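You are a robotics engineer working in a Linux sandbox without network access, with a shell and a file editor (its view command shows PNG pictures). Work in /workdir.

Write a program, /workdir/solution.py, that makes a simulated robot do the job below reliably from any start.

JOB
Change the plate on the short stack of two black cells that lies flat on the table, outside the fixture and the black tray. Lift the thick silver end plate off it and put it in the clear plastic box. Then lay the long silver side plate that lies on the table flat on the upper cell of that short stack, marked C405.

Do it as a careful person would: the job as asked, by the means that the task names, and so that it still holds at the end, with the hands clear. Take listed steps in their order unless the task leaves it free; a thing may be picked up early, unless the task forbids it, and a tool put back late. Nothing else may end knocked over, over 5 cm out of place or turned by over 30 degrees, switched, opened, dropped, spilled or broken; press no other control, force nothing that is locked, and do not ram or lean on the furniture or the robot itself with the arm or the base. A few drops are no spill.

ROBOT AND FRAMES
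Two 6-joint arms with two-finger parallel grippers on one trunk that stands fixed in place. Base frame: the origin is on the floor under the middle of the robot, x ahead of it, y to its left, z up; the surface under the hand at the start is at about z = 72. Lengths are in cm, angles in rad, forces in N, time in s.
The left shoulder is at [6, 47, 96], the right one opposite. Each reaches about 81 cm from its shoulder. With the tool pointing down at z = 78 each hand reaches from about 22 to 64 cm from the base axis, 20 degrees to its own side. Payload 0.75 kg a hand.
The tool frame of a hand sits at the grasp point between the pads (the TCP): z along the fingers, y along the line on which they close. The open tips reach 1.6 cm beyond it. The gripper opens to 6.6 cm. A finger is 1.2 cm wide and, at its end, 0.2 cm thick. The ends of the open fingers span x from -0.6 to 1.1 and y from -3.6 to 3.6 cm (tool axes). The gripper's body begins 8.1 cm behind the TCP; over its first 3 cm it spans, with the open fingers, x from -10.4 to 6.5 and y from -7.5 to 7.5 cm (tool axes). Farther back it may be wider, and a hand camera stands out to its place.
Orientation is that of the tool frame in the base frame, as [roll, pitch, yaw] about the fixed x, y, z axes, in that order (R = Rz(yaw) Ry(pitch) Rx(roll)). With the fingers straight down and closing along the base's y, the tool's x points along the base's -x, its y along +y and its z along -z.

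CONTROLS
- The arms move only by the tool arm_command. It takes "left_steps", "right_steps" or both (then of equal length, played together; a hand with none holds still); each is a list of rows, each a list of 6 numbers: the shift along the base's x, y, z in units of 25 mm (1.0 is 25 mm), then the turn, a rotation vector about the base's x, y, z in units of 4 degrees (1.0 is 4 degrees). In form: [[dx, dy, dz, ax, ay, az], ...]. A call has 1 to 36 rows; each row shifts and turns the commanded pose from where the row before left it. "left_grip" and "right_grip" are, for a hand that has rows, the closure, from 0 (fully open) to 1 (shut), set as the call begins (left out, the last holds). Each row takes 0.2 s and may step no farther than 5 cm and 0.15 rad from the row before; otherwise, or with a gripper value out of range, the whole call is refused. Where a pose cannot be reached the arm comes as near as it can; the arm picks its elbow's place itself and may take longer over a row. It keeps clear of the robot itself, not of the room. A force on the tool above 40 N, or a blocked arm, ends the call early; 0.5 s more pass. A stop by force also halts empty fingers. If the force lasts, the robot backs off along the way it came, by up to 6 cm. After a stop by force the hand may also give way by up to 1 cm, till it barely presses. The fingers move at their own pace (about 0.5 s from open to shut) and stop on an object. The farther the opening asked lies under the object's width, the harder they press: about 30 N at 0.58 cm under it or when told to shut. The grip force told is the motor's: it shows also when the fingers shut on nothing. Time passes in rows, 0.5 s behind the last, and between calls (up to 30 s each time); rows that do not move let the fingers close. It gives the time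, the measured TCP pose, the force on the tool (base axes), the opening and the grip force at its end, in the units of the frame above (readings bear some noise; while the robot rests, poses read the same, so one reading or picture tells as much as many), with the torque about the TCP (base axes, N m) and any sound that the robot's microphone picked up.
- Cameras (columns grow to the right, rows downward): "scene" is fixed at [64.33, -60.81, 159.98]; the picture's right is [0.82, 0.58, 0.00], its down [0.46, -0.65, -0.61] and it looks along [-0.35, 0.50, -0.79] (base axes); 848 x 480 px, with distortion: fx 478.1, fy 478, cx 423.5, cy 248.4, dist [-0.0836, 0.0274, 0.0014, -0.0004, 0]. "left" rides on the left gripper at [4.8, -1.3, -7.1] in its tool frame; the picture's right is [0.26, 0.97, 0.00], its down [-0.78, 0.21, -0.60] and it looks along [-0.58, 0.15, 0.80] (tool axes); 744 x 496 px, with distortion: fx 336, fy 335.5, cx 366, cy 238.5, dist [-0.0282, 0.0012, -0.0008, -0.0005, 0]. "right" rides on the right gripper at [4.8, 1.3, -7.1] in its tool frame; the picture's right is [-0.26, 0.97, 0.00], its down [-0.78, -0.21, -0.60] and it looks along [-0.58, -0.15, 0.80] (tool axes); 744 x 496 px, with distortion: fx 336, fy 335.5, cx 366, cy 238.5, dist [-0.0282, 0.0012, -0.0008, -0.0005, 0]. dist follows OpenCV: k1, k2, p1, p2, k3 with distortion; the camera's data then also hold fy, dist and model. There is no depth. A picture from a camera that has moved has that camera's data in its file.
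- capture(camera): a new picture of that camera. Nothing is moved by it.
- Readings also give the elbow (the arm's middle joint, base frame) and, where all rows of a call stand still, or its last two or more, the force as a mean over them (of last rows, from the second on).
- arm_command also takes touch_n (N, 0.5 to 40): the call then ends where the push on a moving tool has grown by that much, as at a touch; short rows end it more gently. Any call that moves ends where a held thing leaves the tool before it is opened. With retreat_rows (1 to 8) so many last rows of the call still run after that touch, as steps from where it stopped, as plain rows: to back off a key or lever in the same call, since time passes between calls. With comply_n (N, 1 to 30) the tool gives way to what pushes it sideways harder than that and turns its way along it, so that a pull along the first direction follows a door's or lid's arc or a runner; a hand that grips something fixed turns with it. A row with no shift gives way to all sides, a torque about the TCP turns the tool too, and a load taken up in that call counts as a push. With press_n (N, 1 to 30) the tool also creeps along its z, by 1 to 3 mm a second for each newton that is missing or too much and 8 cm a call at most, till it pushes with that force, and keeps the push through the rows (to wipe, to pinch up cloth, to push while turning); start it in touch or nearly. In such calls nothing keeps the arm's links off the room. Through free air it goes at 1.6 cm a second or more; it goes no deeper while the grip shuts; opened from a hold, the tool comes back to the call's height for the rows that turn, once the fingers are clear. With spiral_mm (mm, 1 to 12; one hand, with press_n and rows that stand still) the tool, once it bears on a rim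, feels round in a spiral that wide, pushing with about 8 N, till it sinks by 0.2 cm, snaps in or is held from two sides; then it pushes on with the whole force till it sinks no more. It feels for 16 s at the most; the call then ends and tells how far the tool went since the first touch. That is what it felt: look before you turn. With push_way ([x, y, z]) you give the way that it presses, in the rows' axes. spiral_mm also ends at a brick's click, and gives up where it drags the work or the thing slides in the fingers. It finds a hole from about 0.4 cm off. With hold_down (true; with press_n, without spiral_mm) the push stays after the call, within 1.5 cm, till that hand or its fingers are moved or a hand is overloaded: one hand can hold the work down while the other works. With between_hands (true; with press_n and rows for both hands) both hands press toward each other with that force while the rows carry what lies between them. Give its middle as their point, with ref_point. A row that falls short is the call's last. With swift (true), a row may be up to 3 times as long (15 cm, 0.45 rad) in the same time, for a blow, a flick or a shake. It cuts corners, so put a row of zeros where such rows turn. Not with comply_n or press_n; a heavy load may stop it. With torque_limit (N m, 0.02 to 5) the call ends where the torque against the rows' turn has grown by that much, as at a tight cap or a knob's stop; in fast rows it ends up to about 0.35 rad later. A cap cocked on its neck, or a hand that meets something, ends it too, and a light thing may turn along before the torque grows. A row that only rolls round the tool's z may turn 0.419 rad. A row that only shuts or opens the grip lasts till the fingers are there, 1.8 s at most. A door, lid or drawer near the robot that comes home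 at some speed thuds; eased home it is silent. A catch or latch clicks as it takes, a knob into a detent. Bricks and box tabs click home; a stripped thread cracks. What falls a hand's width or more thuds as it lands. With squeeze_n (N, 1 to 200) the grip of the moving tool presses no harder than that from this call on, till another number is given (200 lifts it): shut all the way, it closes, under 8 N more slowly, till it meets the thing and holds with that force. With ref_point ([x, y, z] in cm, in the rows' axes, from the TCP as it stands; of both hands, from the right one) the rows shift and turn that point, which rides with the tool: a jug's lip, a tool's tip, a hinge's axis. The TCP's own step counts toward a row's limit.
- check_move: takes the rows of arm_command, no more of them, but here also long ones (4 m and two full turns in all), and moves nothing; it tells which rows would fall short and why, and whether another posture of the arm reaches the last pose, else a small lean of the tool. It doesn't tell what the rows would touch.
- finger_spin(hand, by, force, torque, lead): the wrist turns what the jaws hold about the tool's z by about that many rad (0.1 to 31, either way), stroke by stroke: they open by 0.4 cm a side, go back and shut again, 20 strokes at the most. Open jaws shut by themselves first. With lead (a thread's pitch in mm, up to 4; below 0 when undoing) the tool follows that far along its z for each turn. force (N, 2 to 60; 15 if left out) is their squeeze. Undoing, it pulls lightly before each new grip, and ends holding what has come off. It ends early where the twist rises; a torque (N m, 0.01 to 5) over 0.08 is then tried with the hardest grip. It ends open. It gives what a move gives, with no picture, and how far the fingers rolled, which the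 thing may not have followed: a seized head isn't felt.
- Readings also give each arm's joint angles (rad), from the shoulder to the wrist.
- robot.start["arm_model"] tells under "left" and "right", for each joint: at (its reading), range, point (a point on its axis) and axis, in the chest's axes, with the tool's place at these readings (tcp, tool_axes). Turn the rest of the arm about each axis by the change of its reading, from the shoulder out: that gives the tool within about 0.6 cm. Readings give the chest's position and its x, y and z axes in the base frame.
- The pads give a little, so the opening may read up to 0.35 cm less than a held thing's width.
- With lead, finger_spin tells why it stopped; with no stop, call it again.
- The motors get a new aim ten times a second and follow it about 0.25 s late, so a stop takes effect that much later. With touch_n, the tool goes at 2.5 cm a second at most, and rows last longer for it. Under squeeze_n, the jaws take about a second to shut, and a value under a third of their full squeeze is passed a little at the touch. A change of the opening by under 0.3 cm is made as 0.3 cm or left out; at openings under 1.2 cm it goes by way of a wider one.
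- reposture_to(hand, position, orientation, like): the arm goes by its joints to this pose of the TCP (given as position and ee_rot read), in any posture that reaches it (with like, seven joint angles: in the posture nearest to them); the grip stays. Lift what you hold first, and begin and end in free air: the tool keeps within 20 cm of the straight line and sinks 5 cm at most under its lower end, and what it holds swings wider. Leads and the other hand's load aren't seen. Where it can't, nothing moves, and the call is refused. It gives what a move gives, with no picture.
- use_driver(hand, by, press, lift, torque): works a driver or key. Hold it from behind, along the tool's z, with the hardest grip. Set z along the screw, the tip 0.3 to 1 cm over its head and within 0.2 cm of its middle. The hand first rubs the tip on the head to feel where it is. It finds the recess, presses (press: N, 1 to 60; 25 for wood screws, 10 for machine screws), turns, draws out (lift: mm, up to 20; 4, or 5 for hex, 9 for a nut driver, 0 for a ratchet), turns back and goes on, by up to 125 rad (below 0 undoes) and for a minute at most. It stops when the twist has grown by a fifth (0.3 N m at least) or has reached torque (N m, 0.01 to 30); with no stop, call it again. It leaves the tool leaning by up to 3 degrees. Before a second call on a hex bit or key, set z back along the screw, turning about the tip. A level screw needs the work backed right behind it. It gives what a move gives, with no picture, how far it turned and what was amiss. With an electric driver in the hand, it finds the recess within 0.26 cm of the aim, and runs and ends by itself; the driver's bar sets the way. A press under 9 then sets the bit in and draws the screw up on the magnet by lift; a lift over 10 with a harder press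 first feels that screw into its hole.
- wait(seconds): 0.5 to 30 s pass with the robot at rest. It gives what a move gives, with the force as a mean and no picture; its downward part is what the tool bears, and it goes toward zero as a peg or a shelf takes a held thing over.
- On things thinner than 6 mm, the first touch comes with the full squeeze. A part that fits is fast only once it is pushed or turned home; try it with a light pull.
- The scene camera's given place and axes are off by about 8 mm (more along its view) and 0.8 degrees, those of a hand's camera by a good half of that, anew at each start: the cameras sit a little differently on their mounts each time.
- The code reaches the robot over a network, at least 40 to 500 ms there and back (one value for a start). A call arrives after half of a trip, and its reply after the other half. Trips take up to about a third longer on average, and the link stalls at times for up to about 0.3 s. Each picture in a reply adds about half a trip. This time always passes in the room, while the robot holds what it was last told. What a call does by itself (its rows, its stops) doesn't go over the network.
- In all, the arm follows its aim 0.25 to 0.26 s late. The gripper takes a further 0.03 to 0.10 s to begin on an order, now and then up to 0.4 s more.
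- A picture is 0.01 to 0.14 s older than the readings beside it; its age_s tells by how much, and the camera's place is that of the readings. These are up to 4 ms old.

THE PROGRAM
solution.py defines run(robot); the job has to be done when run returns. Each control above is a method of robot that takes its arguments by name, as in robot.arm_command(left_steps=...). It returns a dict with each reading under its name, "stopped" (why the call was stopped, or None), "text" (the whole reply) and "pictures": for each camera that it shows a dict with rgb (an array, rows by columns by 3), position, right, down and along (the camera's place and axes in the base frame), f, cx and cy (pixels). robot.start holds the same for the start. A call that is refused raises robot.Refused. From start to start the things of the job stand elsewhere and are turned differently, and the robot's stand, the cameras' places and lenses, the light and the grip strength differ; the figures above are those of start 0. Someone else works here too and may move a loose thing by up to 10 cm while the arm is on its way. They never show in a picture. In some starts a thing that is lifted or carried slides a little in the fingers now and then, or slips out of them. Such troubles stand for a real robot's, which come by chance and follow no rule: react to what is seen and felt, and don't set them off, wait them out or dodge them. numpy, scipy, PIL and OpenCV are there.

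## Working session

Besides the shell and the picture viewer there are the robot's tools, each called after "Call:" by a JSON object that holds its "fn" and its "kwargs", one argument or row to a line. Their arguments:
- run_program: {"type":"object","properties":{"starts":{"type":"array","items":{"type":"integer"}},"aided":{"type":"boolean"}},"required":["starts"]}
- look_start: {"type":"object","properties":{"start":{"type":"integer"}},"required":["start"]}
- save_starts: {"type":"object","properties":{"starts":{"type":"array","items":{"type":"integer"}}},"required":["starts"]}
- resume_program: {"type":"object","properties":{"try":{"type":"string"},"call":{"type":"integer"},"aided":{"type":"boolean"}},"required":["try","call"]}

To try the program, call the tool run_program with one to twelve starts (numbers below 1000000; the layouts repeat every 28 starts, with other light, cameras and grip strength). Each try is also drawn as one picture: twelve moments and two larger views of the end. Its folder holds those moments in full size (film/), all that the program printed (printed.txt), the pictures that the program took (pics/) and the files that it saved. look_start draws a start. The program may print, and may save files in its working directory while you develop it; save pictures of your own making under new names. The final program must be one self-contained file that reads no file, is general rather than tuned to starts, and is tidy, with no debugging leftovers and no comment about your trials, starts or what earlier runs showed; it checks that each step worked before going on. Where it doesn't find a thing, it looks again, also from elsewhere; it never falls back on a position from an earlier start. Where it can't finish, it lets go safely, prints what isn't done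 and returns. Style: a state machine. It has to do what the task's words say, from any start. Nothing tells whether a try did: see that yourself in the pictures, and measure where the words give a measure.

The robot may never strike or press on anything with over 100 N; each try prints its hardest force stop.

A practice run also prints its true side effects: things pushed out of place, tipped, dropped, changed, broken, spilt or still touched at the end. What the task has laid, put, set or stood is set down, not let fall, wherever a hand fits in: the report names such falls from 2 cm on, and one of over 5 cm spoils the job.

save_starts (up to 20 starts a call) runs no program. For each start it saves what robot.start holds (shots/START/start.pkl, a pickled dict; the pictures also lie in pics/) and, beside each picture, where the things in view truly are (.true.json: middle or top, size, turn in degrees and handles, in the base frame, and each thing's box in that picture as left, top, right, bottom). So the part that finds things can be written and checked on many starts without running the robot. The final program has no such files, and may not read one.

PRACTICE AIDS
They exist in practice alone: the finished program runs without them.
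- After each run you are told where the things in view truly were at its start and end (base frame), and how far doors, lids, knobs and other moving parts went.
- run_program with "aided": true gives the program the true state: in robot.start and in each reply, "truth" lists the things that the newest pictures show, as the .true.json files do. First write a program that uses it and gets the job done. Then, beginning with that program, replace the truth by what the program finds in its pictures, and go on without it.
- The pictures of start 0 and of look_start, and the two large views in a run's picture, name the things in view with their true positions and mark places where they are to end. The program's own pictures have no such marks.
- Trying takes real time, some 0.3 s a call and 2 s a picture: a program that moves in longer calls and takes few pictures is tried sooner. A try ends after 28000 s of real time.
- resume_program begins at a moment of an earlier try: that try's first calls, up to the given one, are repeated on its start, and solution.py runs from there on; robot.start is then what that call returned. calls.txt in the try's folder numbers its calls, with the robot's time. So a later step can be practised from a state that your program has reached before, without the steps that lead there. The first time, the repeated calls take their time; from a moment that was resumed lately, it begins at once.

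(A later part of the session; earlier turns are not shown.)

```bash
cd /workdir; cat src/a_head.py src/d_arm.py src/e_plan.py
```

```text
"""Change the plate on the short stack of cells.

The end plate is pinched by a rib and set down in the clear box; the side plate is then pinched by a
flange and laid on the upper cell. Parts are found by fitting their edges to the pictures, and each
move is planned against what was seen. Lengths are in cm, angles in rad, all in the base frame.

A hand's pose is [x, y, z, heading, lean, roll]: the place of the fingertips, the way they point seen
from above, how far they lean that way from straight down, and their sideways tilt.
"""
import contextlib
import copy
import functools
import itertools
import math
from collections import Counter, namedtuple

import cv2
import numpy as np
from scipy.spatial.transform import Rotation

DEG = math.pi / 180
TABLE = 72.0
UP = np.array([0, 0, 1.0])


class Setback(Exception):
    """A step didn't work; the job goes on from a fresh look."""


class NoWay(Setback):
    """No clear way was found for a hand; it hasn't moved."""


# ---------------------------------------------------------------- geometry

def rot(vector):
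    return cv2.Rodrigues(np.array(vector, float))[0]


def rz(angle):
    return rot([0, 0, angle])


def wrap(angle, period=2 * math.pi):
    return (angle + period / 2) % period - period / 2


def unit(angle):
    """Level unit vectors at these angles from the base's x."""
    return np.stack([np.cos(angle), np.sin(angle), np.zeros_like(angle)], -1)


def turned(points, angle):
    """Points turned about the vertical."""
    x, y, z, c, s = np.broadcast_arrays(points[..., 0], points[..., 1], points[..., 2], np.cos(angle), np.sin(angle))
    return np.stack([c * x - s * y, s * x + c * y, z], -1)


def dot(a, b):
    return np.einsum("...i,...i", a, b)


def length(vectors):
    return np.sqrt(dot(vectors, vectors))


def grid(*axes):
    return np.array(list(itertools.product(*axes)), float)


def raised(pose, height, up=UP):
    return pose + np.r_[height * up, 0, 0, 0]

# ---------------------------------------------------------------- arms

TIP = np.array([0.9, 0.0, 1.6])
LENS = np.array([4.8, 0.0, -7.1])
SIGHT = np.array([-0.42, 0.0, 0.91])  # a line of sight that passes between the open fingers
DOWN = np.diag([-1.0, 1.0, -1.0])
FINGER = np.array([[-0.1, 0.0, 1.7], [1.1, 0.0, 1.7], [-0.1, 0.25, 1.7], [1.1, 0.25, 1.7],
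                   [-2.7, 0.5, -4.3], [2.9, 0.5, -4.3], [-2.7, 2.8, -4.3], [2.9, 2.8, -4.3],
                   [2.7, 0.4, -3.2], [2.7, 2.6, -3.2], [-2.0, 0.7, -7.0], [2.0, 0.7, -7.0], [2.0, 2.8, -7.0]])
HAND = np.array(  # balls (x, y, z, radius) in the tool frame: fingers, camera, rail, motor, bracket, wrist
    [[0, y, -2.2, 1.2] for y in (-3, 3)] + [[x, y, -4.6, 1.4] for x in (-1.5, 1.5) for y in (-3.4, 3.4)]
    + [[5.3, y, -7.8, 1.2] for y in (-1.3, 1.3)]
    + [[x, y, -8.2, 1.2] for x in (-0.8, 0.8) for y in (-6.3, -3.5, 3.5, 6.3)] + [[-1.5, 0, -11, 3]]
    + [[x, y, -11.2, 2.3] for x in (-7.5, -10.2) for y in (-1.1, 1.1)] + [[0, 0, z, 4.2] for z in (-15.5, -18, -21)])
LIMB_RADIUS = 3.3
FULL_OPENING = 6.6
EMPTY = 0.07  # shut fingers read less than this with nothing between them
FREE_REACH = 56.8  # of the wrist from the shoulder; beyond it the joints' friction may read as a collision
OVERSTRETCH = 2.0  # how far beyond a limit of reach an arm may go where nothing else will do

Posture = namedtuple("Posture", "elbow wrist bearing reach shoulder_lift forearm_roll wrist_bend hand_roll")


def orientation(poses):
    """The tool's axes at hand poses."""
    heading, lean, roll = poses[..., 3], poses[..., 4, None], poses[..., 5, None]
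    ahead, left = unit(heading), unit(heading + math.pi / 2)
    down = np.sin(lean) * ahead - np.cos(lean) * UP
    return np.stack([-np.cos(lean) * ahead - np.sin(lean) * UP, np.cos(roll) * left - np.sin(roll) * down,
                     np.sin(roll) * left + np.cos(roll) * down], -1)


def pose_of(tips, R):
    """The hand poses with these fingertips and tool axes."""
    angles = Rotation.from_matrix((R @ DOWN).reshape(-1, 3, 3)).as_euler("ZYX") * [1, -1, 1]
    return np.concatenate([tips, angles.reshape(tips.shape)], -1)


class Arm:
    """One arm: where it is, which poses it can take, and its moves."""

    def __init__(self, robot, side):
        self.robot, self.side = robot, side
        self.outward = 1 if side == "left" else -1
        model = robot.start["arm_model"][side]
        _, shoulder, _, elbow, _, wrist, _ = np.array(model["point"])
        self.shoulder = shoulder + robot.start["chest position"]
        self.upper, self.fore, self.hand = length(np.array([elbow - shoulder, wrist - elbow, model["tcp"] - wrist]))
        self.shift, self.twist = np.zeros(3), np.eye(3)  # how the hand really stands from its reading
        self.closure, self.loaded = 0.0, False
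        self.read(robot.start)

    def read(self, reply):
        self.tcp = self.shift + reply[self.side + "_position"]
        self.R_read = Rotation.from_euler("xyz", reply[self.side + "_ee_rot"]).as_matrix()
        self.opening = reply[self.side + "_grip_width"]
        self.push = reply[self.side + "_ft_force"][2]

    def correct(self, tcp, R):
        """Take this for the tool's true pose and allow for it in later readings; tells whether it is credible."""
        shift, twist = self.shift + tcp - self.tcp, self.R_read.T @ R
        if length(shift[:2]) > 7 or abs(shift[2]) > 2.6 or Rotation.from_matrix(twist).magnitude() > 10 * DEG:
            return False
        self.tcp, self.shoulder, self.shift, self.twist = tcp, self.shoulder + shift - self.shift, shift, twist
        return True

    @property
    def R(self):
        return self.R_read @ self.twist

    @property
    def pose(self):
        return pose_of(self.tcp + self.R @ TIP, self.R)

    def posture(self, poses):
        R = orientation(poses)
        R_read = R @ self.twist.T
        fingers, closing = R_read[..., 2], R_read[..., 1]
        wrist = poses[..., :3] - R @ TIP - self.hand * fingers
        span = wrist - self.shoulder
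        reach, bearing = length(span), np.arctan2(span[..., 1], span[..., 0])
        fold = (self.upper ** 2 + reach ** 2 - self.fore ** 2) / (2 * self.upper * reach)
        lift = np.arcsin(span[..., 2] / reach) + np.arccos(np.clip(fold, -1, 1))
        elbow = self.shoulder + self.upper * turned(unit(lift)[..., [0, 2, 1]], bearing)
        forearm = (wrist - elbow) / length(wrist - elbow)[..., None]
        left = unit(bearing + math.pi / 2)
        hinge = np.cross(forearm, fingers)
        return Posture(elbow, wrist, bearing, reach, lift,
                       np.arctan2(dot(fingers, left), dot(fingers, np.cross(left, forearm))),
                       np.arctan2(length(hinge), dot(forearm, fingers)),
                       np.arctan2(dot(np.cross(hinge, closing), fingers), dot(hinge, closing)))

    def ease(self, poses, reach):
        """How far each joint is from its limit: 0 at the limit, 1 or more with room to spare."""
        p = self.posture(poses)
        return np.stack([(reach + OVERSTRETCH - p.reach) / 5, (p.reach - 19) / 5,
                         (p.shoulder_lift - 11 * DEG) / (5 * DEG),
                         (p.wrist_bend - 14 * DEG) / (12 * DEG), (121 * DEG - p.wrist_bend) / (8 * DEG),
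                         (160 * DEG - abs(p.forearm_roll)) / (25 * DEG), (168 * DEG - abs(p.hand_roll)) / (12 * DEG),
                         (115 * DEG - abs(p.bearing)) / (15 * DEG)], -1)

    def balls(self, poses):
        """Centres and radii of balls that cover the hand and the forearm."""
        R, p = orientation(poses), self.posture(poses)
        hand = poses[..., None, :3] + (HAND[:, :3] - TIP) @ np.swapaxes(R, -1, -2)
        limb = p.wrist[..., None, :] + np.linspace(0.15, 1, 7)[:, None] * (p.elbow - p.wrist)[..., None, :]
        return np.concatenate([hand, limb], -2), np.r_[HAND[:, 3], [LIMB_RADIUS] * 7]

    def fingers(self):
        """The two fingers as convex bodies in the base frame."""
        return [(FINGER + [0, self.opening / 2, 0]) * [1, s, 1] @ self.R.T + self.tcp for s in (1, -1)]

    def bodies(self):
        """Convex bodies that cover the whole arm."""
        centres, radii = self.balls(self.pose)
        corners = grid((-1, 1), (-1, 1), (-1, 1)) * 0.85
        upper_arm = np.r_[centres[-1] + 4 * corners, self.shoulder + 4 * corners]
        return [c + r * corners for c, r in zip(centres, radii)] + [upper_arm] + self.fingers()

    def within_reach(self, pose, reach):
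        """The pose, drawn level toward the shoulder until the wrist is no farther from it than `reach`."""
        p = self.posture(pose)
        height = p.wrist[2] - self.shoulder[2]
        excess = length(p.wrist[:2] - self.shoulder[:2]) - math.sqrt(max(reach ** 2 - height ** 2, 400))
        return pose - np.r_[max(excess, 0) * unit(p.bearing), 0, 0, 0]

    def blend(self, first, last, count):
        """Poses from one to another: the wrist goes straight and the hand is never wound up."""
        ends, shares = np.array([first, last]), np.linspace(0, 1, count)[:, None]
        p = self.posture(ends)
        ends[:, 3] = p.bearing + wrap(ends[:, 3] - p.bearing)
        poses = ends[0] + shares * (ends[1] - ends[0])
        poses[:, :3] += p.wrist[0] + shares * (p.wrist[1] - p.wrist[0]) - self.posture(poses).wrist
        return poses

    def rows_to(self, pose):
        """Rows that lead from the measured pose to another: gentle at both ends, and slow at full stretch."""
        poses = self.blend(self.pose, pose, 200)
        way = np.r_[0, np.cumsum(length(np.diff(poses * [1, 1, 1, 28, 28, 28], axis=0)))]
        pace = np.interp(self.posture(poses).reach, *(([48, 53.5], [2.6, 0.5]) if self.loaded else ([51, 55.5], [3.5, 0.5])))
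        pace = np.minimum(pace, 0.5 + np.sqrt(np.minimum(way, way[-1] - way)))
        times = np.r_[0, np.cumsum(np.diff(way) / pace[1:])]
        ticks = np.linspace(0, times[-1], math.ceil(times[-1] + 0.01) + 1)
        poses = np.stack([np.interp(ticks, times, column) for column in poses.T], 1)
        R = orientation(poses)
        turns = Rotation.from_matrix(R[1:] @ np.swapaxes(R[:-1], 1, 2)).as_rotvec()
        return np.c_[np.diff(poses[:, :3] - R @ TIP, axis=0) / 2.5, turns / (4 * DEG)]

    def send(self, rows):
        """Play rows; tells why the robot stopped them, if it did."""
        for i in range(0, len(rows), 36):
            call = {self.side + "_steps": rows[i:i + 36].tolist(), self.side + "_grip": self.closure}
            try:
                reply = self.robot.arm_command(**call)
            except self.robot.Refused as refusal:
                raise Setback(f"a move was refused: {refusal}")
            self.read(reply)
            if self.loaded and self.opening < EMPTY:
                self.loaded = False
                raise Setback("the part slipped out of the fingers")
            if reply["stopped"]:
                return reply["stopped"]
        return None

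    def take_up(self, slack):
        """Strain the soft joints upward by about as much as they give before the hand rises."""
        self.send(self.rows_to(raised(self.pose, slack)))

    def follow(self, pose, slack=0.0):
        """Head for a pose once, aiming higher by a slack; rows start from the measured pose, which makes up for sag."""
        for _ in range(4):
            stopped = self.send(self.rows_to(self.within_reach(raised(pose, slack), self.posture(pose).reach)))
            if not stopped:
                return
            slack = 0.0
            if pose[2] > self.pose[2] - 1:  # a stop leaves the joints unstrained
                self.take_up(2.5 if self.loaded else 1.5)
        raise Setback(f"the {self.side} arm was {stopped}")

    def move(self, pose, tolerance):
        """Go to a pose and correct until the hand is there; being a little high does no harm."""
        for _ in range(6):
            self.follow(pose)
            if self.is_at(pose, tolerance):
                return

    def is_at(self, pose, tolerance):
        error = self.pose - pose
        error[3] = wrap(error[3])
        return (length(error[:2]) < tolerance and -0.4 - tolerance / 2 < error[2] < 1 + 2 * tolerance
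                and length(error[3:]) < (1 + 3 * tolerance) * DEG)

    def lower(self, pose, up=UP):
        """Go down toward a pose until the hand bears on something; tells how far above it that was."""
        free_push, lost, above = None, 0.0, (self.pose - pose)[:3] @ up
        for _ in range(24):
            step = np.clip(above - 1.5, 0.6, 2.5)
            start = self.pose if free_push is not None and lost else raised(pose, above, up)
            stopped = self.send(self.rows_to(raised(start, -step, up)))
            sunk = above - (self.pose - pose)[:3] @ up
            above -= sunk
            lost = 0.0 if sunk > step / 2 else lost + step - sunk
            if free_push is None and not lost:
                free_push = self.push
            pressing = free_push is not None and self.push > free_push + 14
            if stopped or pressing or above < -1.5 or lost > (0.35 if above < 0.6 else 3.5 if free_push is None else 2):
                break
        return above

    def grip(self, opening):
        """Set the fingers' opening and wait for them."""
        self.loaded = False
        self.closure = 1 - opening / FULL_OPENING
        for _ in range(3):
            if not self.send(np.zeros((4, 6))):  # a stop halts the fingers
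                return

# ---------------------------------------------------------------- planning

def outside(a, b):
    """The signed distance from a corner region, given the distances beyond its two sides."""
    return np.sqrt(np.maximum(a, 0) ** 2 + np.maximum(b, 0) ** 2) + np.minimum(np.maximum(a, b), 0)


def beyond(points, half):
    """How far points lie outside a rectangle round the origin, seen from above."""
    return outside(abs(points[..., 0]) - half[0], abs(points[..., 1]) - half[1])


class Block(namedtuple("Block", "top half R", defaults=[np.eye(3)])):
    """A solid that reaches down from its top, of which the middle and the half size are given."""

    def gap(self, points):
        local = (points - self.top) @ self.R
        return outside(beyond(local, self.half), local[..., 2])


class Walls(Block):
    """The sloping walls and the rim of the box."""

    def gap(self, points):
        local = (points - self.top) @ self.R
        depth = -local[..., 2]
        out = beyond(local, self.half - 5.35) - np.interp(depth, [0, 16], [4.1, 2.3])
        return outside(np.maximum(-out, out - np.interp(depth, [1.7, 3.2], [1.2, 0.15])), -depth)


def obstacle_of(thing):
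    return (Walls if thing.shape is BOX else Block)(thing.world(thing.shape.size * UP), thing.shape.size / 2, thing.R)


TABLE_TOP = Block((0, 0, TABLE), (200, 200))
PLATFORM = Block((0, 0, 83.5), (19, 62))
TRUNK = Block((-3, 0, 200), (5, 5))

Grip = namedtuple("Grip", "x y z heading lean width cost droop")  # the fingertips' place is in the part's frame


def rib_grips(pinches, leans):
    """The end plate's grips at pinches (x, y, direction, width) beside the middle of a pocket, from either way."""
    grips = []
    for (x, y, direction, width), half, lean in itertools.product(pinches, (0, math.pi), leans):
        ahead = 0.75 * math.tan((lean + 18) * DEG) - 0.35  # centres the leaning fingers in the pocket
        tips = [x, y, 0.5] + ahead * unit(direction + half)
        grips.append(Grip(*tips, direction + half, lean * DEG, width, (lean / 45) ** 4, 0))
    return Grip(*np.array(grips).T)


def flange_grips(shorts):
    """The side plate's grips: either flange, at these distances short of its middle."""
    grips = [Grip(way * (0.4 - short), y, 0.15, (1 - way) * math.pi / 2, lean * DEG, 0.16,
                  (lean / 60) ** 4 + min((short / 3) ** 2, 2), 0.5 + short / 2)
             for y, way, lean, short in grid(both(5.3), (1, -1), (0, 15, 25, 35, 40, 45), shorts)]
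    return Grip(*np.array(grips).T)


MIDDLE_RIB = [(0, 0, 0, 0.6)]
OUTER_RIBS = ([(x, y, 0, 0.6) for x, y in grid((-5.15, 0, 5.15), both(5.57))]
              + [(x, y, math.pi / 2, 1.55) for x, y in grid(both(8.3), both(2.8))])

# carry: grips that balance the part; draw: grips that reach farther but can only shift it where it lies;
# slews: turns of the part that the closing fingers take up; reach and lift: the wrist's limits for holding
# and for raising this load; slack: how far the soft joints give before the part leaves its support
Handling = namedtuple("Handling", "carry draw slews reach lift slack")
HANDLING = {END_PLATE: Handling(rib_grips(MIDDLE_RIB, range(5, 40, 5)), rib_grips(MIDDLE_RIB + OUTER_RIBS, range(10, 45, 5)),
                                np.arange(-10, 11, 5) * DEG, 54.5, 51.0, 5.0),
            SIDE_PLATE: Handling(flange_grips((0, 2, 3, 4)), flange_grips(range(-12, 13, 3)), np.zeros(1), 56.5, 56.5, 3.5)}


def slides(spot, radius):
    """Spots (x, y, z, yaw, cost) to which a part at a spot could be shifted without lifting it."""
    steps = range(-int(radius), int(radius) + 1)
    x, y, turn = grid(steps, steps, range(-50, 51, 10)).T
    cost = (x * x + y * y) / 30 + (turn / 60) ** 2
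    return (np.r_[spot, 0] + np.c_[x, y, 0 * x, turn * DEG, cost + 0.4 * (cost > 0)])[np.hypot(x, y) < radius]


def downhill(part):
    """Spots on the table to which a leaning part could be drawn off its support."""
    far, veer, turn = grid(range(2, 19), np.arange(-75, 76, 15) * DEG, (-0.3, 0, 0.3)).T
    places = part.position + far[:, None] * unit(math.atan2(part.normal[1], part.normal[0]) + veer)
    return np.c_[places[:, :2], TABLE + 0 * far, part.yaw + turn, far / 8 + veer ** 2 + 3 * turn ** 2]


def hand_poses(spots, grip):
    """The hand's poses for a part at spots (x, y, z, yaw), one row a spot and one column a grip."""
    yaw = spots[:, 3:4]
    tips = spots[:, None, :3] + turned(np.stack(np.atleast_1d(grip.x, grip.y, grip.z), -1), yaw)
    return np.concatenate([tips, np.stack(np.broadcast_arrays(yaw + grip.heading, grip.lean, 0.0), -1)], -1)


def hand_pose(spot, grip):
    return hand_poses(spot[None], grip)[0, 0]


def held_spot(pose, grip):
    """The spot of a part that is held by a hand at this pose."""
    yaw = pose[3] - grip.heading
    return np.r_[pose[:3] - turned(np.array(grip[:3]), yaw), yaw]


def lifted(pose, grip):
    """The pose at which a held part has just left its support."""
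    return raised(pose, 1.5 + grip.droop)


def outline(shape):
    """Points round the underside of a part."""
    steps = np.linspace(-0.5, 0.5, 9)
    return np.r_[grid(steps, (-0.5, 0.5), [0]), grid((-0.5, 0.5), steps[2:-2:2], [0])] * shape.size


def load_of(shape, grip):
    """The outline of a held part, from the fingertips, with x along the hand's heading."""
    return turned(outline(shape) - [grip.x, grip.y, grip.z + grip.droop], -grip.heading)


def penalty(margins):
    """Zero where all margins are 1 or more, growing toward 0, and endless below it."""
    return np.where(margins.min(-1) < 0, np.inf, (np.clip(1 - margins, 0, 1) ** 2).sum(-1))


def costlier(spots, costs):
    """Spots with costs added to their own, less those that become endless."""
    return np.c_[spots[:, :4], spots[:, 4] + costs][np.isfinite(costs)]


class Room:
    """What an arm has to keep clear of, and how far it may reach."""

    def __init__(self, arm, obstacles, reach):
        self.arm, self.obstacles, self.reach = arm, obstacles, reach

    def gap(self, points):
        return np.min([obstacle.gap(points) for obstacle in self.obstacles], 0)

    def hand_gap(self, poses):
        centres, radii = self.arm.balls(poses)
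        return (self.gap(centres) - radii).min(-1)

    def pose_cost(self, poses, reach):
        ease = self.arm.ease(poses, reach)
        cost = 2 * penalty(ease) + 10 * np.maximum(1 - ease[..., 0], 0) ** 4
        able = np.isfinite(cost)
        if able.any():
            cost[able] += 4 * penalty((self.hand_gap(poses[able])[:, None] - 0.9) / 1.6)
        return cost

    def fitting(self, shape, spots):
        """Those spots (x, y, z, yaw, cost) that a part fits, with a cost for little room added."""
        edge = spots[:, None, :3] + turned(outline(shape), spots[:, 3:4])
        column = np.concatenate([edge + [0, 0, height] for height in (1, 6, 15)], 1)
        beside = [np.where(obstacle.top[2] > spots[:, 2:3] + 0.5, obstacle.gap(column), 9) for obstacle in self.obstacles]
        return costlier(spots, 3 * penalty((np.min(beside, (0, 2))[:, None] - 0.8) / 2.2))

    def resting(self, shape, spots):
        """Those spots at which a part can be left, with a cost for poor support added."""
        overhang = self.gap(spots[:, None, :3] + 3 * unit(np.arange(8) * math.pi / 4) - [0, 0, 2]).max(1) + 0.5
        return self.fitting(shape, costlier(spots, np.where(overhang < 1.4, 2 * np.maximum(overhang, 0) ** 2, np.inf)))

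    def place_costs(self, spots, grips):
        """The cost of holding a part at spots, one row a spot and one column a grip."""
        return self.pose_cost(hand_poses(spots, grips), self.reach) + spots[:, 4:]

    def launch(self, shape, grip, pick):
        """The pose from which to raise a part: over its place, or as much nearer as its weight and the box need."""
        spots = slides(held_spot(pick, grip), 11)
        spots = costlier(spots, self.pose_cost(hand_poses(spots, grip)[:, 0], HANDLING[shape].lift))
        spots = self.fitting(shape, spots[np.argsort(spots[:, 4])[:1500]])
        for pose in hand_poses(spots[np.argsort(spots[:, 4])[:15]], grip)[:, 0]:
            if self.way_cost([lifted(pick, grip), lifted(pose, grip)], load_of(shape, grip))[1]:
                return lifted(pose, grip)
        return lifted(pick, grip)

    def way_cost(self, stops, load):
        """The cost of going through these poses, and whether it is safe."""
        poses = np.concatenate([self.arm.blend(a, b, 3 + int(length((b - a)[:3]) / 2 + 10 * abs(wrap(b[3] - a[3]))))
                                for a, b in zip(stops, stops[1:])])
        steps = np.r_[0, length(np.diff(poses * [1, 1, 1, 8, 8, 8], axis=0))]
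        ease, gaps = self.arm.ease(poses, self.reach), self.hand_gap(poses)
        if load is not None:
            gaps = np.minimum(gaps, self.gap(poses[:, None, :3] + turned(load, poses[:, 3:4])).min(-1))
        away = length(poses[:, None, :3] - poses[[0, -1], :3])
        spare = min((gaps - np.minimum(1.5, (gaps[[0, -1]] - 0.5 + 0.05 * away).min(-1))).min(),
                    3 * (ease - np.minimum(0, ease[0] - 0.1)).min())
        crowding = np.maximum(1 - gaps / 4.5, 0) ** 2 + 0.3 * (np.maximum(1 - ease / 0.7, 0) ** 2).sum(1)
        return steps @ (0.03 + crowding) + 20 * max(-spare, 0), spare >= 0

    def route(self, first, last, load=None):
        """The stops on a clear way up, across and down from one pose to another, or None."""
        arm = self.arm
        start, end = arm.posture(first), arm.posture(last)
        easy = self.reach - 2

        def stops(climb, aside, out, x2, y2, x, y, turn, straighten):
            height = max(first[2], last[2]) + climb
            x1, y1, _ = turned(np.array([out, aside, 0]), start.bearing)
            up = arm.within_reach(np.r_[first[:2] + [x1, y1], height, first[3:]], max(start.reach, easy))
            over = arm.within_reach(np.r_[last[:2] + [x2, y2], height, last[3:]], max(end.reach, easy))
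            middle = arm.blend(up, over, 3)[1]
            bend = np.array([x, y, 0, turn, -straighten * middle[4], 0])
            way = [first, up] + [arm.within_reach(middle + bend, easy)] * bool(bend.any()) + [over]
            return [a for a, b in zip(way, way[1:] + [last]) if abs(a - b).max() > 0.01] + [last]

        if abs(first - last).max() <= 0.01:
            return [last]
        choices = [(0, 2, 4, 6, 9, 12, 15, 18), (0, -9, -6, -3, 3, 6, 9)] + [(0, -4, -2, 2, 4)] * 3
        choices += [(0, -7, 7), (0, -7, 7), (0, -0.7, 0.7), (0, 1) if load is None else (0,)]
        best = [0] * len(choices)
        cost, safe = self.way_cost(stops(*best), load)
        for i in list(range(len(choices))) * 2:
            for value in choices[i]:
                trial = best[:i] + [value] + best[i + 1:]
                if trial != best and (result := self.way_cost(stops(*trial), load))[0] < cost - 0.02:
                    best, (cost, safe) = trial, result
        return stops(*best)[1:] if safe else None

    def over(self, pose, height, up=UP):
        """A pose above another, drawn in if it would overstretch the arm."""
        return self.arm.within_reach(raised(pose, height, up), max(self.reach - 0.2, self.arm.posture(pose).reach))

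    def carry_route(self, shape, grip, first, spot):
        """The stops on the way of a held part to a little above a spot, or None."""
        return self.route(first, self.over(hand_pose(spot, grip), 4 + grip.droop), load_of(shape, grip))


Leg = namedtuple("Leg", "arm grip pick spot cost carried")


def same_start(leg, other):
    """Whether two legs begin with the same hand in about the same pose."""
    return bool(other and leg.arm is other.arm and length((leg.pick - other.pick) * [1, 1, 0, 0, 9, 0]) < 2
                and abs(wrap(leg.pick[3] - other.pick[3])) < 12 * DEG)


def onward(rooms, shape, stages, goals):
    """Those stages from which a part can be taken on to a goal, with the cost of that added."""
    grips, stages, costs = HANDLING[shape].carry, rooms[0].resting(shape, stages), np.inf
    for room in rooms:
        finish = room.place_costs(goals, grips).min(0, initial=np.inf) + grips.cost
        costs = np.minimum(costs, (room.pose_cost(hand_poses(stages, grips), FREE_REACH - 0.5) + finish).min(1))
    return costlier(stages, costs)


def legs(rooms, part, spots, carried):
    """Ways to take hold of a part and to carry it, or else to draw it, to one of the spots."""
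    handling, found = HANDLING[part.shape], []
    grips = handling.carry if carried else handling.draw
    local = hand_poses(np.zeros((1, 4)), grips) + handling.slews[:, None, None] * np.eye(6)[3]
    picks = pose_of(part.world(local[..., :3]), part.R @ orientation(local))
    tips = [picks[..., :3] + side * (grips.width[:, None] / 2 + 1.7) * orientation(picks)[..., 1] for side in (1, -1)]
    for room in rooms:
        costs = room.pose_cost(picks, FREE_REACH) + (handling.slews[:, None] / (12 * DEG)) ** 2 + grips.cost
        costs += 6 * np.clip(-room.gap(np.array(tips)), 0, 1).sum(0)
        able = np.flatnonzero(np.isfinite(costs.min(0)))
        totals = costs.min(0)[able] + room.place_costs(spots, Grip(*np.array(grips)[:, able]))
        for g, total in zip(able, totals.T):
            grip, pick = Grip(*np.array(grips)[:, g]), picks[costs[:, g].argmin(), g]
            found += [Leg(room.arm, grip, pick, spots[s], total[s], carried)
                      for s in np.argsort(total)[:3] if np.isfinite(total[s])]
    return found
```

```bash
cd /workdir; cat dev/p1.py; cat dev/ed.py; cat build.sh; cat dev/diag.py; ls runs | tail -20
```

```text
exec(open('/workdir/dev/s1.py').read().split("if __name__")[0])
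np.set_printoptions(suppress=True,precision=1,linewidth=250)
def show(job):
    l=job.leg; g=l.grip; room=job.room(l.arm,job.shape); pl=hand_pose(l.spot,g); la=room.launch(job.shape,g,l.pick) if l.carried else pl; part=job.things[job.shape]
    rt=room.carry_route(job.shape,g,la,l.spot) if l.carried else [pl]; sl=held_spot(la,g)-held_spot(l.pick,g)
    ref=job.things[BOX] if job.shape is END_PLATE and l.spot[2]==BOX_FLOOR else job.things[STACK]
    return f'{l.arm.side[0]} c{l.cost:.1f} g({g.x:.1f},{g.y:.1f}) l{g.lean/DEG:.0f} sw{wrap(l.pick[3]-g.heading-part.yaw)/DEG:.0f} sl({sl[0]:.0f},{sl[1]:.0f},{sl[3]/DEG:.0f}) h{wrap(l.pick[3])/DEG:.0f}>{wrap(pl[3])/DEG:.0f} {ref.shape.name[0]}{l.spot[:3]-ref.position} gap{room.hand_gap(np.array([l.pick,pl]))} r{l.arm.posture(np.array([l.pick,la,pl])).reach} z{max(q[2] for q in rt):.0f}'
if __name__=='__main__':
  which=[SH[sys.argv[1].replace('_',' ')]]
  for s in map(int,sys.argv[2:] or range(28)):
    d,T=shot(s); job=Job(Fake(d)); job.things=dict(T); job.button=T[STACK].position+[-2.9,49.8,8]
    for shape in which:
        t0=time.time(); out=f'{s:2d} {T[STACK].position[:2].round()}'; job.shape=shape
        if shape is SIDE_PLATE: del job.things[END_PLATE]
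        for k in range(3):
            job.leg=None
            try: job.plan()
            except Setback as e: out+=' NONE'; break
            out+=' | '+show(job); l=job.leg; job.things[shape]=Thing(shape,l.spot[:3],rz(l.spot[3]))
            if (job.boxed() if shape is END_PLATE else job.laid()): break
        print(out,"%.1fs"%(time.time()-t0),flush=True)
def edit(p, pairs):
    p='/workdir/'+p; s=open(p).read()
    for a,b in pairs:
        if isinstance(a,tuple):
            i=s.index(a[0]); j=s.index(a[1],i) if a[1] else len(s); s=s[:i]+b+s[j:]
        else:
            assert s.count(a)==1,(p,a,s.count(a)); s=s.replace(a,b)
    open(p,'w').write(s)
#!/bin/sh
cd /workdir
if [ "$1" = final ]; then cat src/*.py > solution.py; else cat src/*.py dev/diag.py > solution.py; fi
python3 -c "import solution" && wc -l solution.py


# ======== diagnostics (development only)
import pickle, time, traceback
np.set_printoptions(suppress=True, precision=2, linewidth=200)
LOG = []; TRUE = {}; CUR = {}
def truth_things(tl):
    T = {}
    for t in tl or []:
        if 'foot_top_z' not in t or 'yaw' not in t: continue
        p = np.array([*t['centre'][:2], t['foot_top_z'][0]]); R = rz(np.radians(t['yaw'])); th = None
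        if t['name'] == 'end plate': th = Thing(END_PLATE, p, R)
        if t['name'] == 'side plate': th = Thing(SIDE_PLATE, p, R)
        if t['name'] == 'reject box': th = Thing(BOX, p, R)
        if t['name'] == 'battery cell' and 77.5 < t['centre'][2] < 80 and abs(t['centre'][1]) < 15 and t['centre'][0] < 64 and t.get('tilt', 0) < 20: th = Thing(STACK, [p[0], p[1] - 0.2, 72], R)
        if th: th.raw = t; T[th.shape] = th
    return T
class Spy:
    def __init__(s, r): s.r = r; s.start = r.start; s.Refused = r.Refused; s.t = 0; s.n = 0; s.pics = 0; TRUE.update(truth_things(r.start.get('truth')))
    def arm_command(s, **k):
        r = s.r.arm_command(**k); s.t = r['t']; s.n += 1
        if r['stopped']: print('   STOP', s.n, r['stopped'][:90])
        extra = [l for l in r['text'].split('\n') if 'sound' in l.lower() or 'heard' in l.lower()]
        if extra: print('   SOUND', s.n, extra)
        side = 'left' if 'left_steps' in k else 'right'
        LOG.append(('cmd', side, np.sum(k[side + '_steps'], 0), len(k[side + '_steps']), {a: b for a, b in r.items() if a.startswith(side) or a in ('t', 'stopped')}, np.array(k[side + '_steps'])))
        return r
    def capture(s, camera):
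        r = s.r.capture(camera=camera); s.n += 1; s.pics += 1; TRUE.update(truth_things(r.get('truth')))
        job = CUR['job']; pic = dict(r['pictures'][camera]); pic['rgb'] = cv2.imencode('.png', pic['rgb'])[1]
        LOG.append(('pic', camera, pic, r.get('truth'), [(a.tcp, a.R_read, a.twist, a.opening, a.shift) for a in job.arms], CUR.get('state'),
                    {sh.name: (t.position.copy(), t.yaw) for sh, t in job.things.items()}, job.leg and tuple(job.leg.grip), job.shape and job.shape.name))
        return r
def terr(th):
    tr = TRUE.get(th.shape)
    if tr is None: return f'at {th.position.round(1)} {th.yaw / DEG:.0f}'
    return f'err {(th.position - tr.position).round(1)} {wrap(th.yaw - tr.yaw, math.pi) / DEG:.0f}' + (f' LEAN {math.acos(th.normal[2]) / DEG:.0f}' if th.leaning else '') + (f' true tilt {tr.raw.get("tilt")}' if tr.raw.get('tilt') else '')
def ps(p): return f'{p[:3].round(1)} {(np.r_[wrap(p[3]), p[4:]] / DEG).round()}'
def wrapm(cls, name, before=None, after=None):
    f = getattr(cls, name)
    def g(self, *a, **k):
        if before: before(self, *a, **k)
        r = f(self, *a, **k)
        if after: after(self, r, *a, **k)
        return r
    setattr(cls, name, g)
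PEEK = False
for _n in ('survey', 'choose', 'approach', 'hover', 'grasp', 'draw', 'flatten', 'lift', 'carry', 'aim', 'set_down', 'recover', 'finish', 'give_up'):
    def _b(self, _n=_n):
        CUR['state'] = _n; print(f'[{_n}] call {self.robot.n} t {self.robot.t:.0f}')
        if PEEK and _n in ('lift', 'draw', 'aim'):
            self.robot.capture(self.leg.arm.side)
    wrapm(Job, _n, _b)
_Mbest = Matcher.best
def _best(self, *a):
    m = _Mbest(self, *a); CUR.setdefault('q', []).append(m.quality); return m
Matcher.best = _best
def _match(self, m, view, shape, *a):
    print(f'    #{self.robot.pics} {shape.name}', f'q{m.quality:.2f} s{m.share:.2f} {terr(m.thing)}' if m else f'NONE q{max(CUR["q"], default=0):.2f}'); CUR['q'] = []
wrapm(Job, 'match', lambda *a: CUR.update(q=[]), _match)
def _plan(self, r):
    l = self.leg; pl = hand_pose(l.spot, l.grip)
    if not r: print(f'    plan {l.arm.side} c{l.cost:.1f} {"carry" if l.carried else "draw"} grip {np.array(l.grip[:2]).round(1)} pick {ps(l.pick)} place {ps(pl)} reach {l.arm.posture(np.array([l.pick, pl])).reach.round(1)}')
wrapm(Job, 'plan', None, _plan)
wrapm(Job, 'reroute', None, lambda self, r, f: print('    route', [ps(s) for s in self.stops[-1:]], len(self.stops), 'from', ps(f), 'R %.1f' % self.leg.arm.posture(f).reach))
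wrapm(Arm, 'correct', None, lambda self, r, *a: print('    shift', self.shift.round(1), 'twist', (cv2.Rodrigues(self.twist)[0].ravel() / DEG).round(1), '' if r else 'REJECTED'))
wrapm(Job, 'check_load', lambda *a: CUR.update(q=[]), lambda self, r, s: print('    load q%.2f' % CUR['q'][-1], terr(self.held())))
def _low(self, r, pose, *a):
    e = self.pose - pose; e[3] = wrap(e[3]); print(f'    lowered: off {e[:3].round(1)} {(e[3:] / DEG).round(1)}')
wrapm(Arm, 'lower', None, _low)
wrapm(Arm, 'grip', None, lambda self, r, o: o == 0 and print('    shut', self.opening))
import io, contextlib
def run(robot):
    spy = CUR['spy'] = Spy(robot); job = CUR['job'] = Job(spy); t0 = time.process_time(); out = io.StringIO()
    with contextlib.redirect_stdout(out):
        try: job.run()
        except Exception: print('CRASH', traceback.format_exc())
    open('diag.txt', 'w').write(out.getvalue())
    print('\n'.join(l[:110] for l in out.getvalue().split('\n') if l.startswith(('Setback', 'Done', 'Not', 'CRASH', '   STOP', '   SOUND')))[-700:])
    print('calls', spy.n, 'pics', spy.pics, 't', spy.t, 'cpu %.0f' % (time.process_time() - t0), 'legs', out.getvalue().count('[grasp]'))
    pickle.dump((robot.start['arm_model'], {k: v for k, v in robot.start.items() if k not in ('pictures',)}, LOG), open('log.pkl', 'wb'))
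031_start32
031_start33
031_start34
031_start35
031_start36
031_start37
031_start38
031_start39
032_start40
032_start41
032_start42
032_start43
032_start44
032_start45
032_start46
032_start47
032_start48
032_start49
032_start50
032_start51
```

```bash
cd /workdir; cat src/b_shapes.py src/c_vision.py
```

```text
# ---------------------------------------------------------------- shapes

def line(a, b, step):
    """Samples (point, tangent) of a straight edge."""
    a, span = np.array(a, float), np.subtract(b, a)
    n = max(1, round(length(span) / step))
    return [np.r_[a + span * (i + 0.5) / n, span / length(span)] for i in range(n)]


def arc(centre, radius, first, last, n):
    angles = first + (last - first) * (np.arange(n) + 0.5) / n
    return list(np.c_[centre + radius * unit(angles), unit(angles + math.pi / 2)])


def rectangle(xs, ys, z, step):
    return ([e for y in ys for e in line([xs[0], y, z], [xs[1], y, z], step)]
            + [e for x in xs for e in line([x, ys[0], z], [x, ys[1], z], step)])


def cuboid(xs, ys, zs, step):
    """The twelve edges of a block or a pocket; the upper ones count most."""
    return (rectangle(xs, ys, zs[1], step) + rectangle(xs, ys, zs[0], 1.6 * step)
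            + [e for x, y in grid(xs, ys) for e in line([x, y, zs[0]], [x, y, zs[1]], 1.6 * step)])


def rounded(x, y, z, radius, step):
    edges = [e for s in (1, -1) for e in line([radius - x, s * y, z], [x - radius, s * y, z], step)
             + line([s * x, radius - y, z], [s * x, y - radius, z], step)]
    for k, (sx, sy) in enumerate([(1, 1), (-1, 1), (-1, -1), (1, -1)]):
        edges += arc([sx * (x - radius), sy * (y - radius), z], radius, k * math.pi / 2, (k + 1) * math.pi / 2, 5)
    return edges


def both(half):
    return -half, half


class Shape:
    """A part's size, edges and solid blocks; the origin is the middle of its underside, x its long axis."""

    def __init__(self, name, size, edges, blocks):
        self.name, self.size = name, np.array(size)
        self.points, self.tangents = np.split(np.array(edges), 2, axis=1)
        self.blocks = np.reshape(blocks, (-1, 3, 2)) + [0.02, -0.02]
        self.corners = grid(both(0.5), both(0.5), (0, 1)) * size

    def seen_from(self, eye):
        """The edges (points, tangents) that the part itself doesn't hide from an eye."""
        rays = (eye - self.points)[:, None, :, None] + 1e-9
        crossings = np.sort((self.blocks - self.points[:, None, :, None]) / rays, -1)
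        hidden = (crossings[..., 1].min(-1) > np.maximum(crossings[..., 0].max(-1), 0)).any(1)
        return self.points[~hidden], self.tangents[~hidden]


def end_plate(width=5.85, inner=5.28, rib=0.3, cross=(2.41, 2.8), bar=7.5, end=9.05, floor=0.52):
    """A thick plate with six pockets between a rim, a middle rib and two cross ribs."""
    edges = cuboid(both(end), both(width), (0, 2), 0.8)
    for xs, ys in itertools.product([(-bar, -cross[1]), both(cross[0]), (cross[1], bar)], [(-inner, -rib), (rib, inner)]):
        edges += cuboid(xs, ys, (floor, 2), 1.2)
    blocks = [(both(end), both(width), (0, floor))]
    blocks += [(both(end), ys, (0, 2)) for ys in ((-width, -inner), both(rib), (inner, width))]
    blocks += [(xs, both(width), (0, 2)) for xs in ((-end, -bar), (-cross[1], -cross[0]), cross, (bar, end))]
    return Shape("end plate", (18.2, 11.8, 2.0), edges, blocks)


def side_plate(end=14.5, inner=5.24, width=5.4, sheet=0.15, top=1.6, far=12.6, near=4.55, row=3.0, hole=0.47):
    """A sheet with eight holes and two upturned flanges."""
    edges = [e for y, z in grid(both(1), (sheet, top)) for e in line([-end, y * inner, z], [end, y * inner, z], 1.3)]
    edges += [e for y, z in grid(both(1), (0, top)) for e in line([-end, y * width, z], [end, y * width, z], 1.3)]
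    edges += [e for x in both(end) for e in line([x, -inner, sheet], [x, inner, sheet], 0.5)]
    edges += [e for x, y in grid(both(far) + both(near), both(row)) for e in arc([x, y, sheet], hole, 0, 2 * math.pi, 10)]
    blocks = [(both(end), both(width), (0, sheet))] + [(both(end), ys, (0, top)) for ys in ((-width, -inner), (inner, width))]
    return Shape("side plate", (29.0, 10.8, 1.6), edges, blocks)


END_PLATE, SIDE_PLATE = end_plate(), side_plate()
STACK = Shape("stack", (18.2, 11.8, 9.0), cuboid(both(9.1), both(5.9), (0, 9), 0.55)
              + rectangle(both(9.1), both(5.9), 4.5, 2.0), [both(9.1), both(5.9), (0, 9)])
BOX = Shape("box", (32.1, 24.1, 16.2), rounded(15.97, 11.97, 15.7, 5.0, 1.0) + rounded(14.78, 10.78, 16.1, 3.9, 1.0)
            + rounded(13.2, 9.2, 0.5, 3.4, 1.2), [])


class Thing:
    """A shape at a pose in the base frame."""

    def __init__(self, shape, position, R):
        self.shape, self.position, self.R = shape, np.array(position, float), R

    @property
    def yaw(self):
        return math.atan2(self.R[1, 0], self.R[0, 0])

    @property
    def normal(self):
        return self.R[:, 2]

    @property
    def leaning(self):
        return self.normal[2] < math.cos(12 * DEG)

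    @property
    def spot(self):
        return np.r_[self.position, self.yaw]

    @property
    def middle(self):
        return self.world([0, 0, self.shape.size[2] / 2])

    def facing(self, eye):
        """How squarely its top faces an eye: 1 from straight above, 0 edge on."""
        return self.normal @ (eye - self.position) / length(eye - self.position)

    def world(self, local):
        return np.asarray(local) @ self.R.T + self.position

    def local(self, world):
        return (np.asarray(world) - self.position) @ self.R


# ---------------------------------------------------------------- vision

FINE_SCALES = [(1.2, 1), (0.7, 1)]  # blur in pixels, and the stride through a shape's edge samples
CHANCE = 0.15  # the quality of a match with nothing in particular
DOUBT = 0.004  # how strongly a fit is drawn to its guess

# How far a fit may stray from its guess: the thing's shift and turn, then the camera's turn.
SCENE_SPREAD = np.r_[1, 1, 1, np.radians([0, 0, 2, 0, 0, 0])]
AFAR_SPREAD = np.r_[1.5, 1.5, 0.7, np.radians([0, 0, 4, 3.5, 3.5, 0])]
CLOSE_SPREAD = np.r_[0.7, 0.7, 0.5, np.radians([0, 0, 2, 1.5, 1.5, 0])]
CARRIED_SPREAD = np.r_[1.2, 1.2, 1, np.radians([5, 5, 3, 0, 0, 0])]
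LEANING_SPREAD = np.r_[1, 1, 1, np.radians([5, 5, 3, 0, 0, 0])]


class Camera:
    """A camera's lens and pose; `pivot` is the point about which its pose may be turned wrongly."""

    def __init__(self, lens, position, R, pivot):
        self.lens, self.position, self.R, self.pivot = lens, position, R, pivot

    def turned(self, turn):
        return Camera(self.lens, self.pivot + turn @ (self.position - self.pivot), self.R @ turn.T, self.pivot)

    def project(self, points):
        return self.pixels((points - self.position) @ self.R.T)

    def pixels(self, q):
        """Where points given in the camera's own axes lie in its picture."""
        fx, fy, cx, cy, k1, k2, p1, p2, k3 = self.lens
        depth = np.maximum(q[..., 2], 0.3)
        x, y = np.clip(q[..., 0] / depth, -1.5, 1.5), np.clip(q[..., 1] / depth, -1.2, 1.2)
        r2 = x * x + y * y
        gain = 1 + r2 * (k1 + r2 * (k2 + r2 * k3)) + 2 * (p1 * y + p2 * x)
        return np.stack([fx * (x * gain + p2 * r2) + cx, fy * (y * gain + p1 * r2) + cy], -1)


def blur(image, sigma):
    return cv2.GaussianBlur(image, (0, 0), sigma)


def edge_field(image, free):
    """Edge direction (as a doubled angle) times a contrast-free strength, per pixel."""
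    smooth = blur(image, 0.8)
    gx, gy = cv2.Sobel(smooth, cv2.CV_32F, 1, 0), cv2.Sobel(smooth, cv2.CV_32F, 0, 1)
    xx, yy, xy = (gx * gx).sum(2), (gy * gy).sum(2), (gx * gy).sum(2)
    energy = xx + yy
    noise = np.percentile(energy[free], 30) if free.any() else 0.0
    field = np.dstack([xx - yy, 2 * xy]) / (0.5 * energy + blur(energy, 2.0) + 6 * noise + 4)[..., None]
    return (field * free[..., None]).astype(np.float32)


class View:
    """One picture, with the parts of it that are hidden."""

    def __init__(self, picture, pivot=None):
        position = np.array(picture["position"], float)
        lens = [float(a) for a in (picture["f"], picture.get("fy", picture["f"]), picture["cx"], picture["cy"],
                                   *picture.get("dist", [0] * 5))]
        R = Rotation.from_matrix([picture["right"], picture["down"], picture["along"]]).as_matrix()
        self.camera = Camera(lens, position, R, position if pivot is None else pivot)
        self.rgb = picture["rgb"]
        self.image = self.rgb.astype(np.float32) @ np.array(
            [[0.33, 0.25], [0.34, 0.0], [0.33, -0.25]], np.float32)
        self.free = np.zeros(self.rgb.shape[:2], np.uint8)
        self.free[3:-3, 3:-3] = 1
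        self.fields = {}
        self.scales = [(2, 2)] + FINE_SCALES if pivot is None else [(6, 3), (3.5, 2), (2, 1)] + FINE_SCALES

    def shows(self, pixels):
        return cv2.remap(self.free, pixels, None, cv2.INTER_NEAREST)[0]

    def field(self, sigma):
        """The edge field, blurred so that a lone edge keeps its strength."""
        if not self.fields:
            self.fields[0] = edge_field(self.image, self.free > 0)
        if sigma not in self.fields:
            self.fields[sigma] = blur(self.fields[0], sigma) * math.sqrt(sigma + 0.3)
        return self.fields[sigma]

    def without(self, bodies, margin=3):
        """A copy in which whatever lies behind the given convex bodies is hidden."""
        view = copy.copy(self)
        view.free, view.fields = self.free.copy(), {}
        for body in bodies:
            hull = cv2.convexHull(np.clip(self.camera.project(body), -9000, 9000).astype(np.int32))
            cv2.fillConvexPoly(view.free, hull, 0)
            cv2.polylines(view.free, [hull], True, 0, 2 * margin)
        return view

    def flat_field(self, camera, xs, ys, z):
        """The edge field of the picture laid out on a level plane."""
        grid = np.stack(np.broadcast_arrays(xs[None, :], ys[:, None], z), -1)
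        pixels = camera.project(grid).astype(np.float32)
        free = cv2.remap(self.free, pixels, None, cv2.INTER_NEAREST) > 0
        return edge_field(cv2.remap(self.image, pixels, None, cv2.INTER_LINEAR), free)


def seen_edges(thing, camera):
    return thing.shape.seen_from(thing.local(camera.position))


def level_lies(shape, z):
    return [Thing(shape, z * UP, rz(yaw)) for yaw in np.arange(0, 180, 3) * DEG]


def leaning_lies(shape):
    """A shape tilted and turned in all ways, with its lowest corner on the table."""
    steps = np.arange(-60, 61, 12) * DEG
    tilts = [rot(tilt) for tilt in grid(steps, steps, [0]) if 0.1 < length(tilt) < 1.1]
    return [Thing(shape, (TABLE - (shape.corners @ tilt[2]).min()) * UP, rz(yaw) @ tilt)
            for tilt in tilts for yaw in np.arange(0, 180, 5) * DEG]


def sweep(view, camera, lies, area, count):
    """The best few places in an area (x0, x1, y0, y1) for a thing in one of these lies, with their scores."""
    cell, shape = 0.5, lies[0].shape
    pad = math.ceil(length(shape.size) / 2 / cell) + 2
    nx, ny = round((area[1] - area[0]) / cell) + 1, round((area[3] - area[2]) / cell) + 1
    xs = area[0] + (np.arange(2 * (nx + 2 * pad)) / 2 - pad) * cell
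    ys = area[2] + (np.arange(2 * (ny + 2 * pad)) / 2 - pad) * cell

    @functools.cache
    def layer(height):
        return blur(view.flat_field(camera, xs, ys, 0.75 * height), 1.3)[::2, ::2]

    @functools.cache
    def response(height, angle):
        return layer(height) @ np.float32([-math.cos(angle * math.pi / 12), -math.sin(angle * math.pi / 12)])

    scores = np.zeros((len(lies), ny, nx), np.float32)
    for lie, score in zip(lies, scores):
        ray = middle_of(area) + lie.position - camera.position
        points, tangents = shape.seen_from(-ray @ lie.R)
        points, tangents = lie.world(points[tangents[:, 2] == 0]), tangents[tangents[:, 2] == 0] @ lie.R.T
        ways = tangents - ray * tangents[:, 2:] / ray[2]
        angles = np.round(np.arctan2(ways[:, 1], ways[:, 0]) * 24 / math.pi) % 24
        for i, j, height, angle in np.c_[points[:, :2] / cell + pad, points[:, 2] / 0.75, angles].round().astype(int).tolist():
            score += response(height, angle)[j:j + ny, i:i + nx]
        score /= max(len(points), 1)
    axes, found = np.array([lie.R[:, 0] for lie in lies]), []
    for _ in range(count):
        k, j, i = np.unravel_index(scores.argmax(), scores.shape)
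        found.append((scores[k, j, i], Thing(shape, lies[k].position + [area[0] + i * cell, area[2] + j * cell, 0], lies[k].R)))
        scores[abs(axes @ axes[k]) > math.cos(20 * DEG), max(0, j - 3):j + 4, max(0, i - 3):i + 4] = -1
    return found


class Match(namedtuple("Match", "thing turn quality share")):
    """A fitted thing, the camera's turn, how well the edges in view agree, and the share of them that is in view."""

    @property
    def evidence(self):
        return (self.quality - CHANCE) * self.share


class Matcher:
    """Fits a thing's pose and the camera's turn to the edges of one picture, from many starts at once.

    The nine unknowns are the thing's shift and turn from a guess and the camera's turn, all in base axes.
    """

    def __init__(self, view, guess, spread):
        self.view, self.guess, self.spread = view, guess, np.maximum(spread, 1e-4)

    def project(self, x, points):
        camera, guess = self.view.camera, self.guess
        look = camera.R @ Rotation.from_rotvec(-x[:, 6:]).as_matrix()
        R = look @ Rotation.from_rotvec(x[:, 3:6]).as_matrix() @ guess.R
        origin = np.einsum("nij,nj->ni", look, guess.position + x[:, :3] - camera.pivot)
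        origin += camera.R @ (camera.pivot - camera.position)
        return camera.pixels(points.astype(np.float32) @ R.swapaxes(1, 2).astype(np.float32) + origin[:, None].astype(np.float32))

    def solution(self, x):
        return Thing(self.guess.shape, self.guess.position + x[:3], rot(x[3:6]) @ self.guess.R), rot(x[6:])

    def climb(self, x, sigma, stride):
        """Move each row of x uphill on the edge field blurred by sigma; gives the rows, best first, and its rating."""
        thing, turn = self.solution(x[0])
        points, tangents = (a[::stride] for a in seen_edges(thing, self.view.camera.turned(turn)))
        way = self.project(x, points + 0.1 * tangents) - self.project(x, points)
        normal = way[..., ::-1] * np.float32([1, -1]) / (length(way)[..., None] + 1e-9)
        doubled = np.stack([normal[..., 0] ** 2 - normal[..., 1] ** 2, 2 * normal[..., 0] * normal[..., 1]], -1)
        nudged = self.project(x[0] + np.r_[np.zeros((1, 9)), np.eye(9) * 2e-3], points)
        slopes = dot(nudged[1:] - nudged[0], normal[0]) / 2e-3 * self.view.shows(nudged[:1])
        field, width = self.view.field(sigma), math.hypot(sigma, 0.9)
        count = max(self.view.shows(nudged[:1]).sum(), 0.4 * len(points))

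        def response(pixels):
            return dot(cv2.remap(field, pixels, None, cv2.INTER_LINEAR), doubled)

        pull = DOUBT / self.spread ** 2
        stiffness = np.linalg.inv(0.3 * slopes @ slopes.T / count / width ** 2 + np.diag(pull + 0.05 / self.spread ** 2))
        for _ in range(5):
            pixels = self.project(x, points)
            uphill = (response(pixels + width * normal) - response(pixels - width * normal)) / width
            x = x + (uphill @ slopes.T / count - pull * x) @ stiffness
        scores = response(self.project(x, points)).sum(1) / count
        order = np.argsort(0.5 * x ** 2 @ pull - scores)
        return x[order], scores[order[0]], count / len(points)

    def best(self, starts, tilt=(0, 0, 0)):
        """Thin out random starts from coarse to fine, then twice more round the winner."""
        random = np.random.default_rng(0)
        x = np.r_[np.zeros(6), tilt][None]
        for scales, share in ((self.view.scales, 1.0), (FINE_SCALES, 0.4), (FINE_SCALES[1:], 0.25)):
            x = np.r_[x[:1], x[0] + random.normal(size=(int(starts * share), 9)) * self.spread * share]
            for sigma, stride in scales:
                x, *rating = self.climb(x, sigma, stride)
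                x = x[:max(len(x) // 6, 10)]
        return Match(*self.solution(x[0]), *rating)


def search(view, shape, regions, spread):
    """Matches of a shape that lies level in one of the regions (area, height), turned any way."""
    tilts = grid((-1, 0, 1), (-1, 0, 1), [0]) * spread[6:] if spread[6] else np.zeros((1, 3))
    found = [(score, thing, tilt, area) for tilt in tilts for area, z in regions
             for score, thing in sweep(view, view.camera.turned(rot(tilt)), level_lies(shape, z), area, 1 if spread[6] else 8)
             if thing.facing(view.camera.position) > 0.3]
    found.sort(key=lambda guess: -guess[0])
    matches = [(Matcher(view, thing, spread).best(400, tilt), area) for _, thing, tilt, area in found[:8]]
    return [match for match, area in matches if within(match.thing.position, area + np.tile(both(0.7), 2))]


def search_leaning(view, shape, area):
    """Matches of a shape that stands on the table in an area and leans on something; none is seen edge on."""
    eye = view.camera.position
    lies = [lie for lie in leaning_lies(shape) if lie.facing(eye - middle_of(area)) > 0.55]
    guesses = [thing for _, thing in sweep(view, view.camera, lies, area, 40) if thing.facing(eye) > 0.55]
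    matches = [Matcher(view, thing, LEANING_SPREAD).best(600) for thing in guesses[:12]]
    return [match for match in matches if match.thing.leaning and match.thing.facing(eye) > 0.55]


def middle_of(area):
    return np.array([area[0] + area[1], area[2] + area[3], 0]) / 2


def around(place, distance):
    return np.repeat(place[:2], 2) + np.tile(both(distance), 2)


def overlap(area, other):
    return np.where([True, False] * 2, np.maximum(area, other), np.minimum(area, other))


def within(place, area):
    return area[0] <= place[0] <= area[1] and area[2] <= place[1] <= area[3]


def red_button(view, area, z):
    """Where a round red button lies in an area, if one is seen there."""
    cell = 0.25
    xs, ys = np.arange(area[0], area[1], cell), np.arange(area[2], area[3], cell)
    pixels = view.camera.project(np.stack(np.broadcast_arrays(xs[None, :], ys[:, None], z), -1)).astype(np.float32)
    r, g, b = cv2.remap(view.rgb, pixels, None, cv2.INTER_LINEAR).astype(float).transpose(2, 0, 1)
    red = (r > 1.5 * np.maximum(g, b) + 10) & (abs(g - b) < 0.25 * r)
    _, _, stats, centres = cv2.connectedComponentsWithStats(red.astype(np.uint8))
    for (_, _, width, height, count), (i, j) in sorted(zip(stats[1:], centres[1:]), key=lambda blob: -blob[0][4]):
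        if 4 < count * cell ** 2 < 30 and max(width, height) * cell < 8:
            return np.array([area[0] + i * cell, area[2] + j * cell, z])
    return None
```

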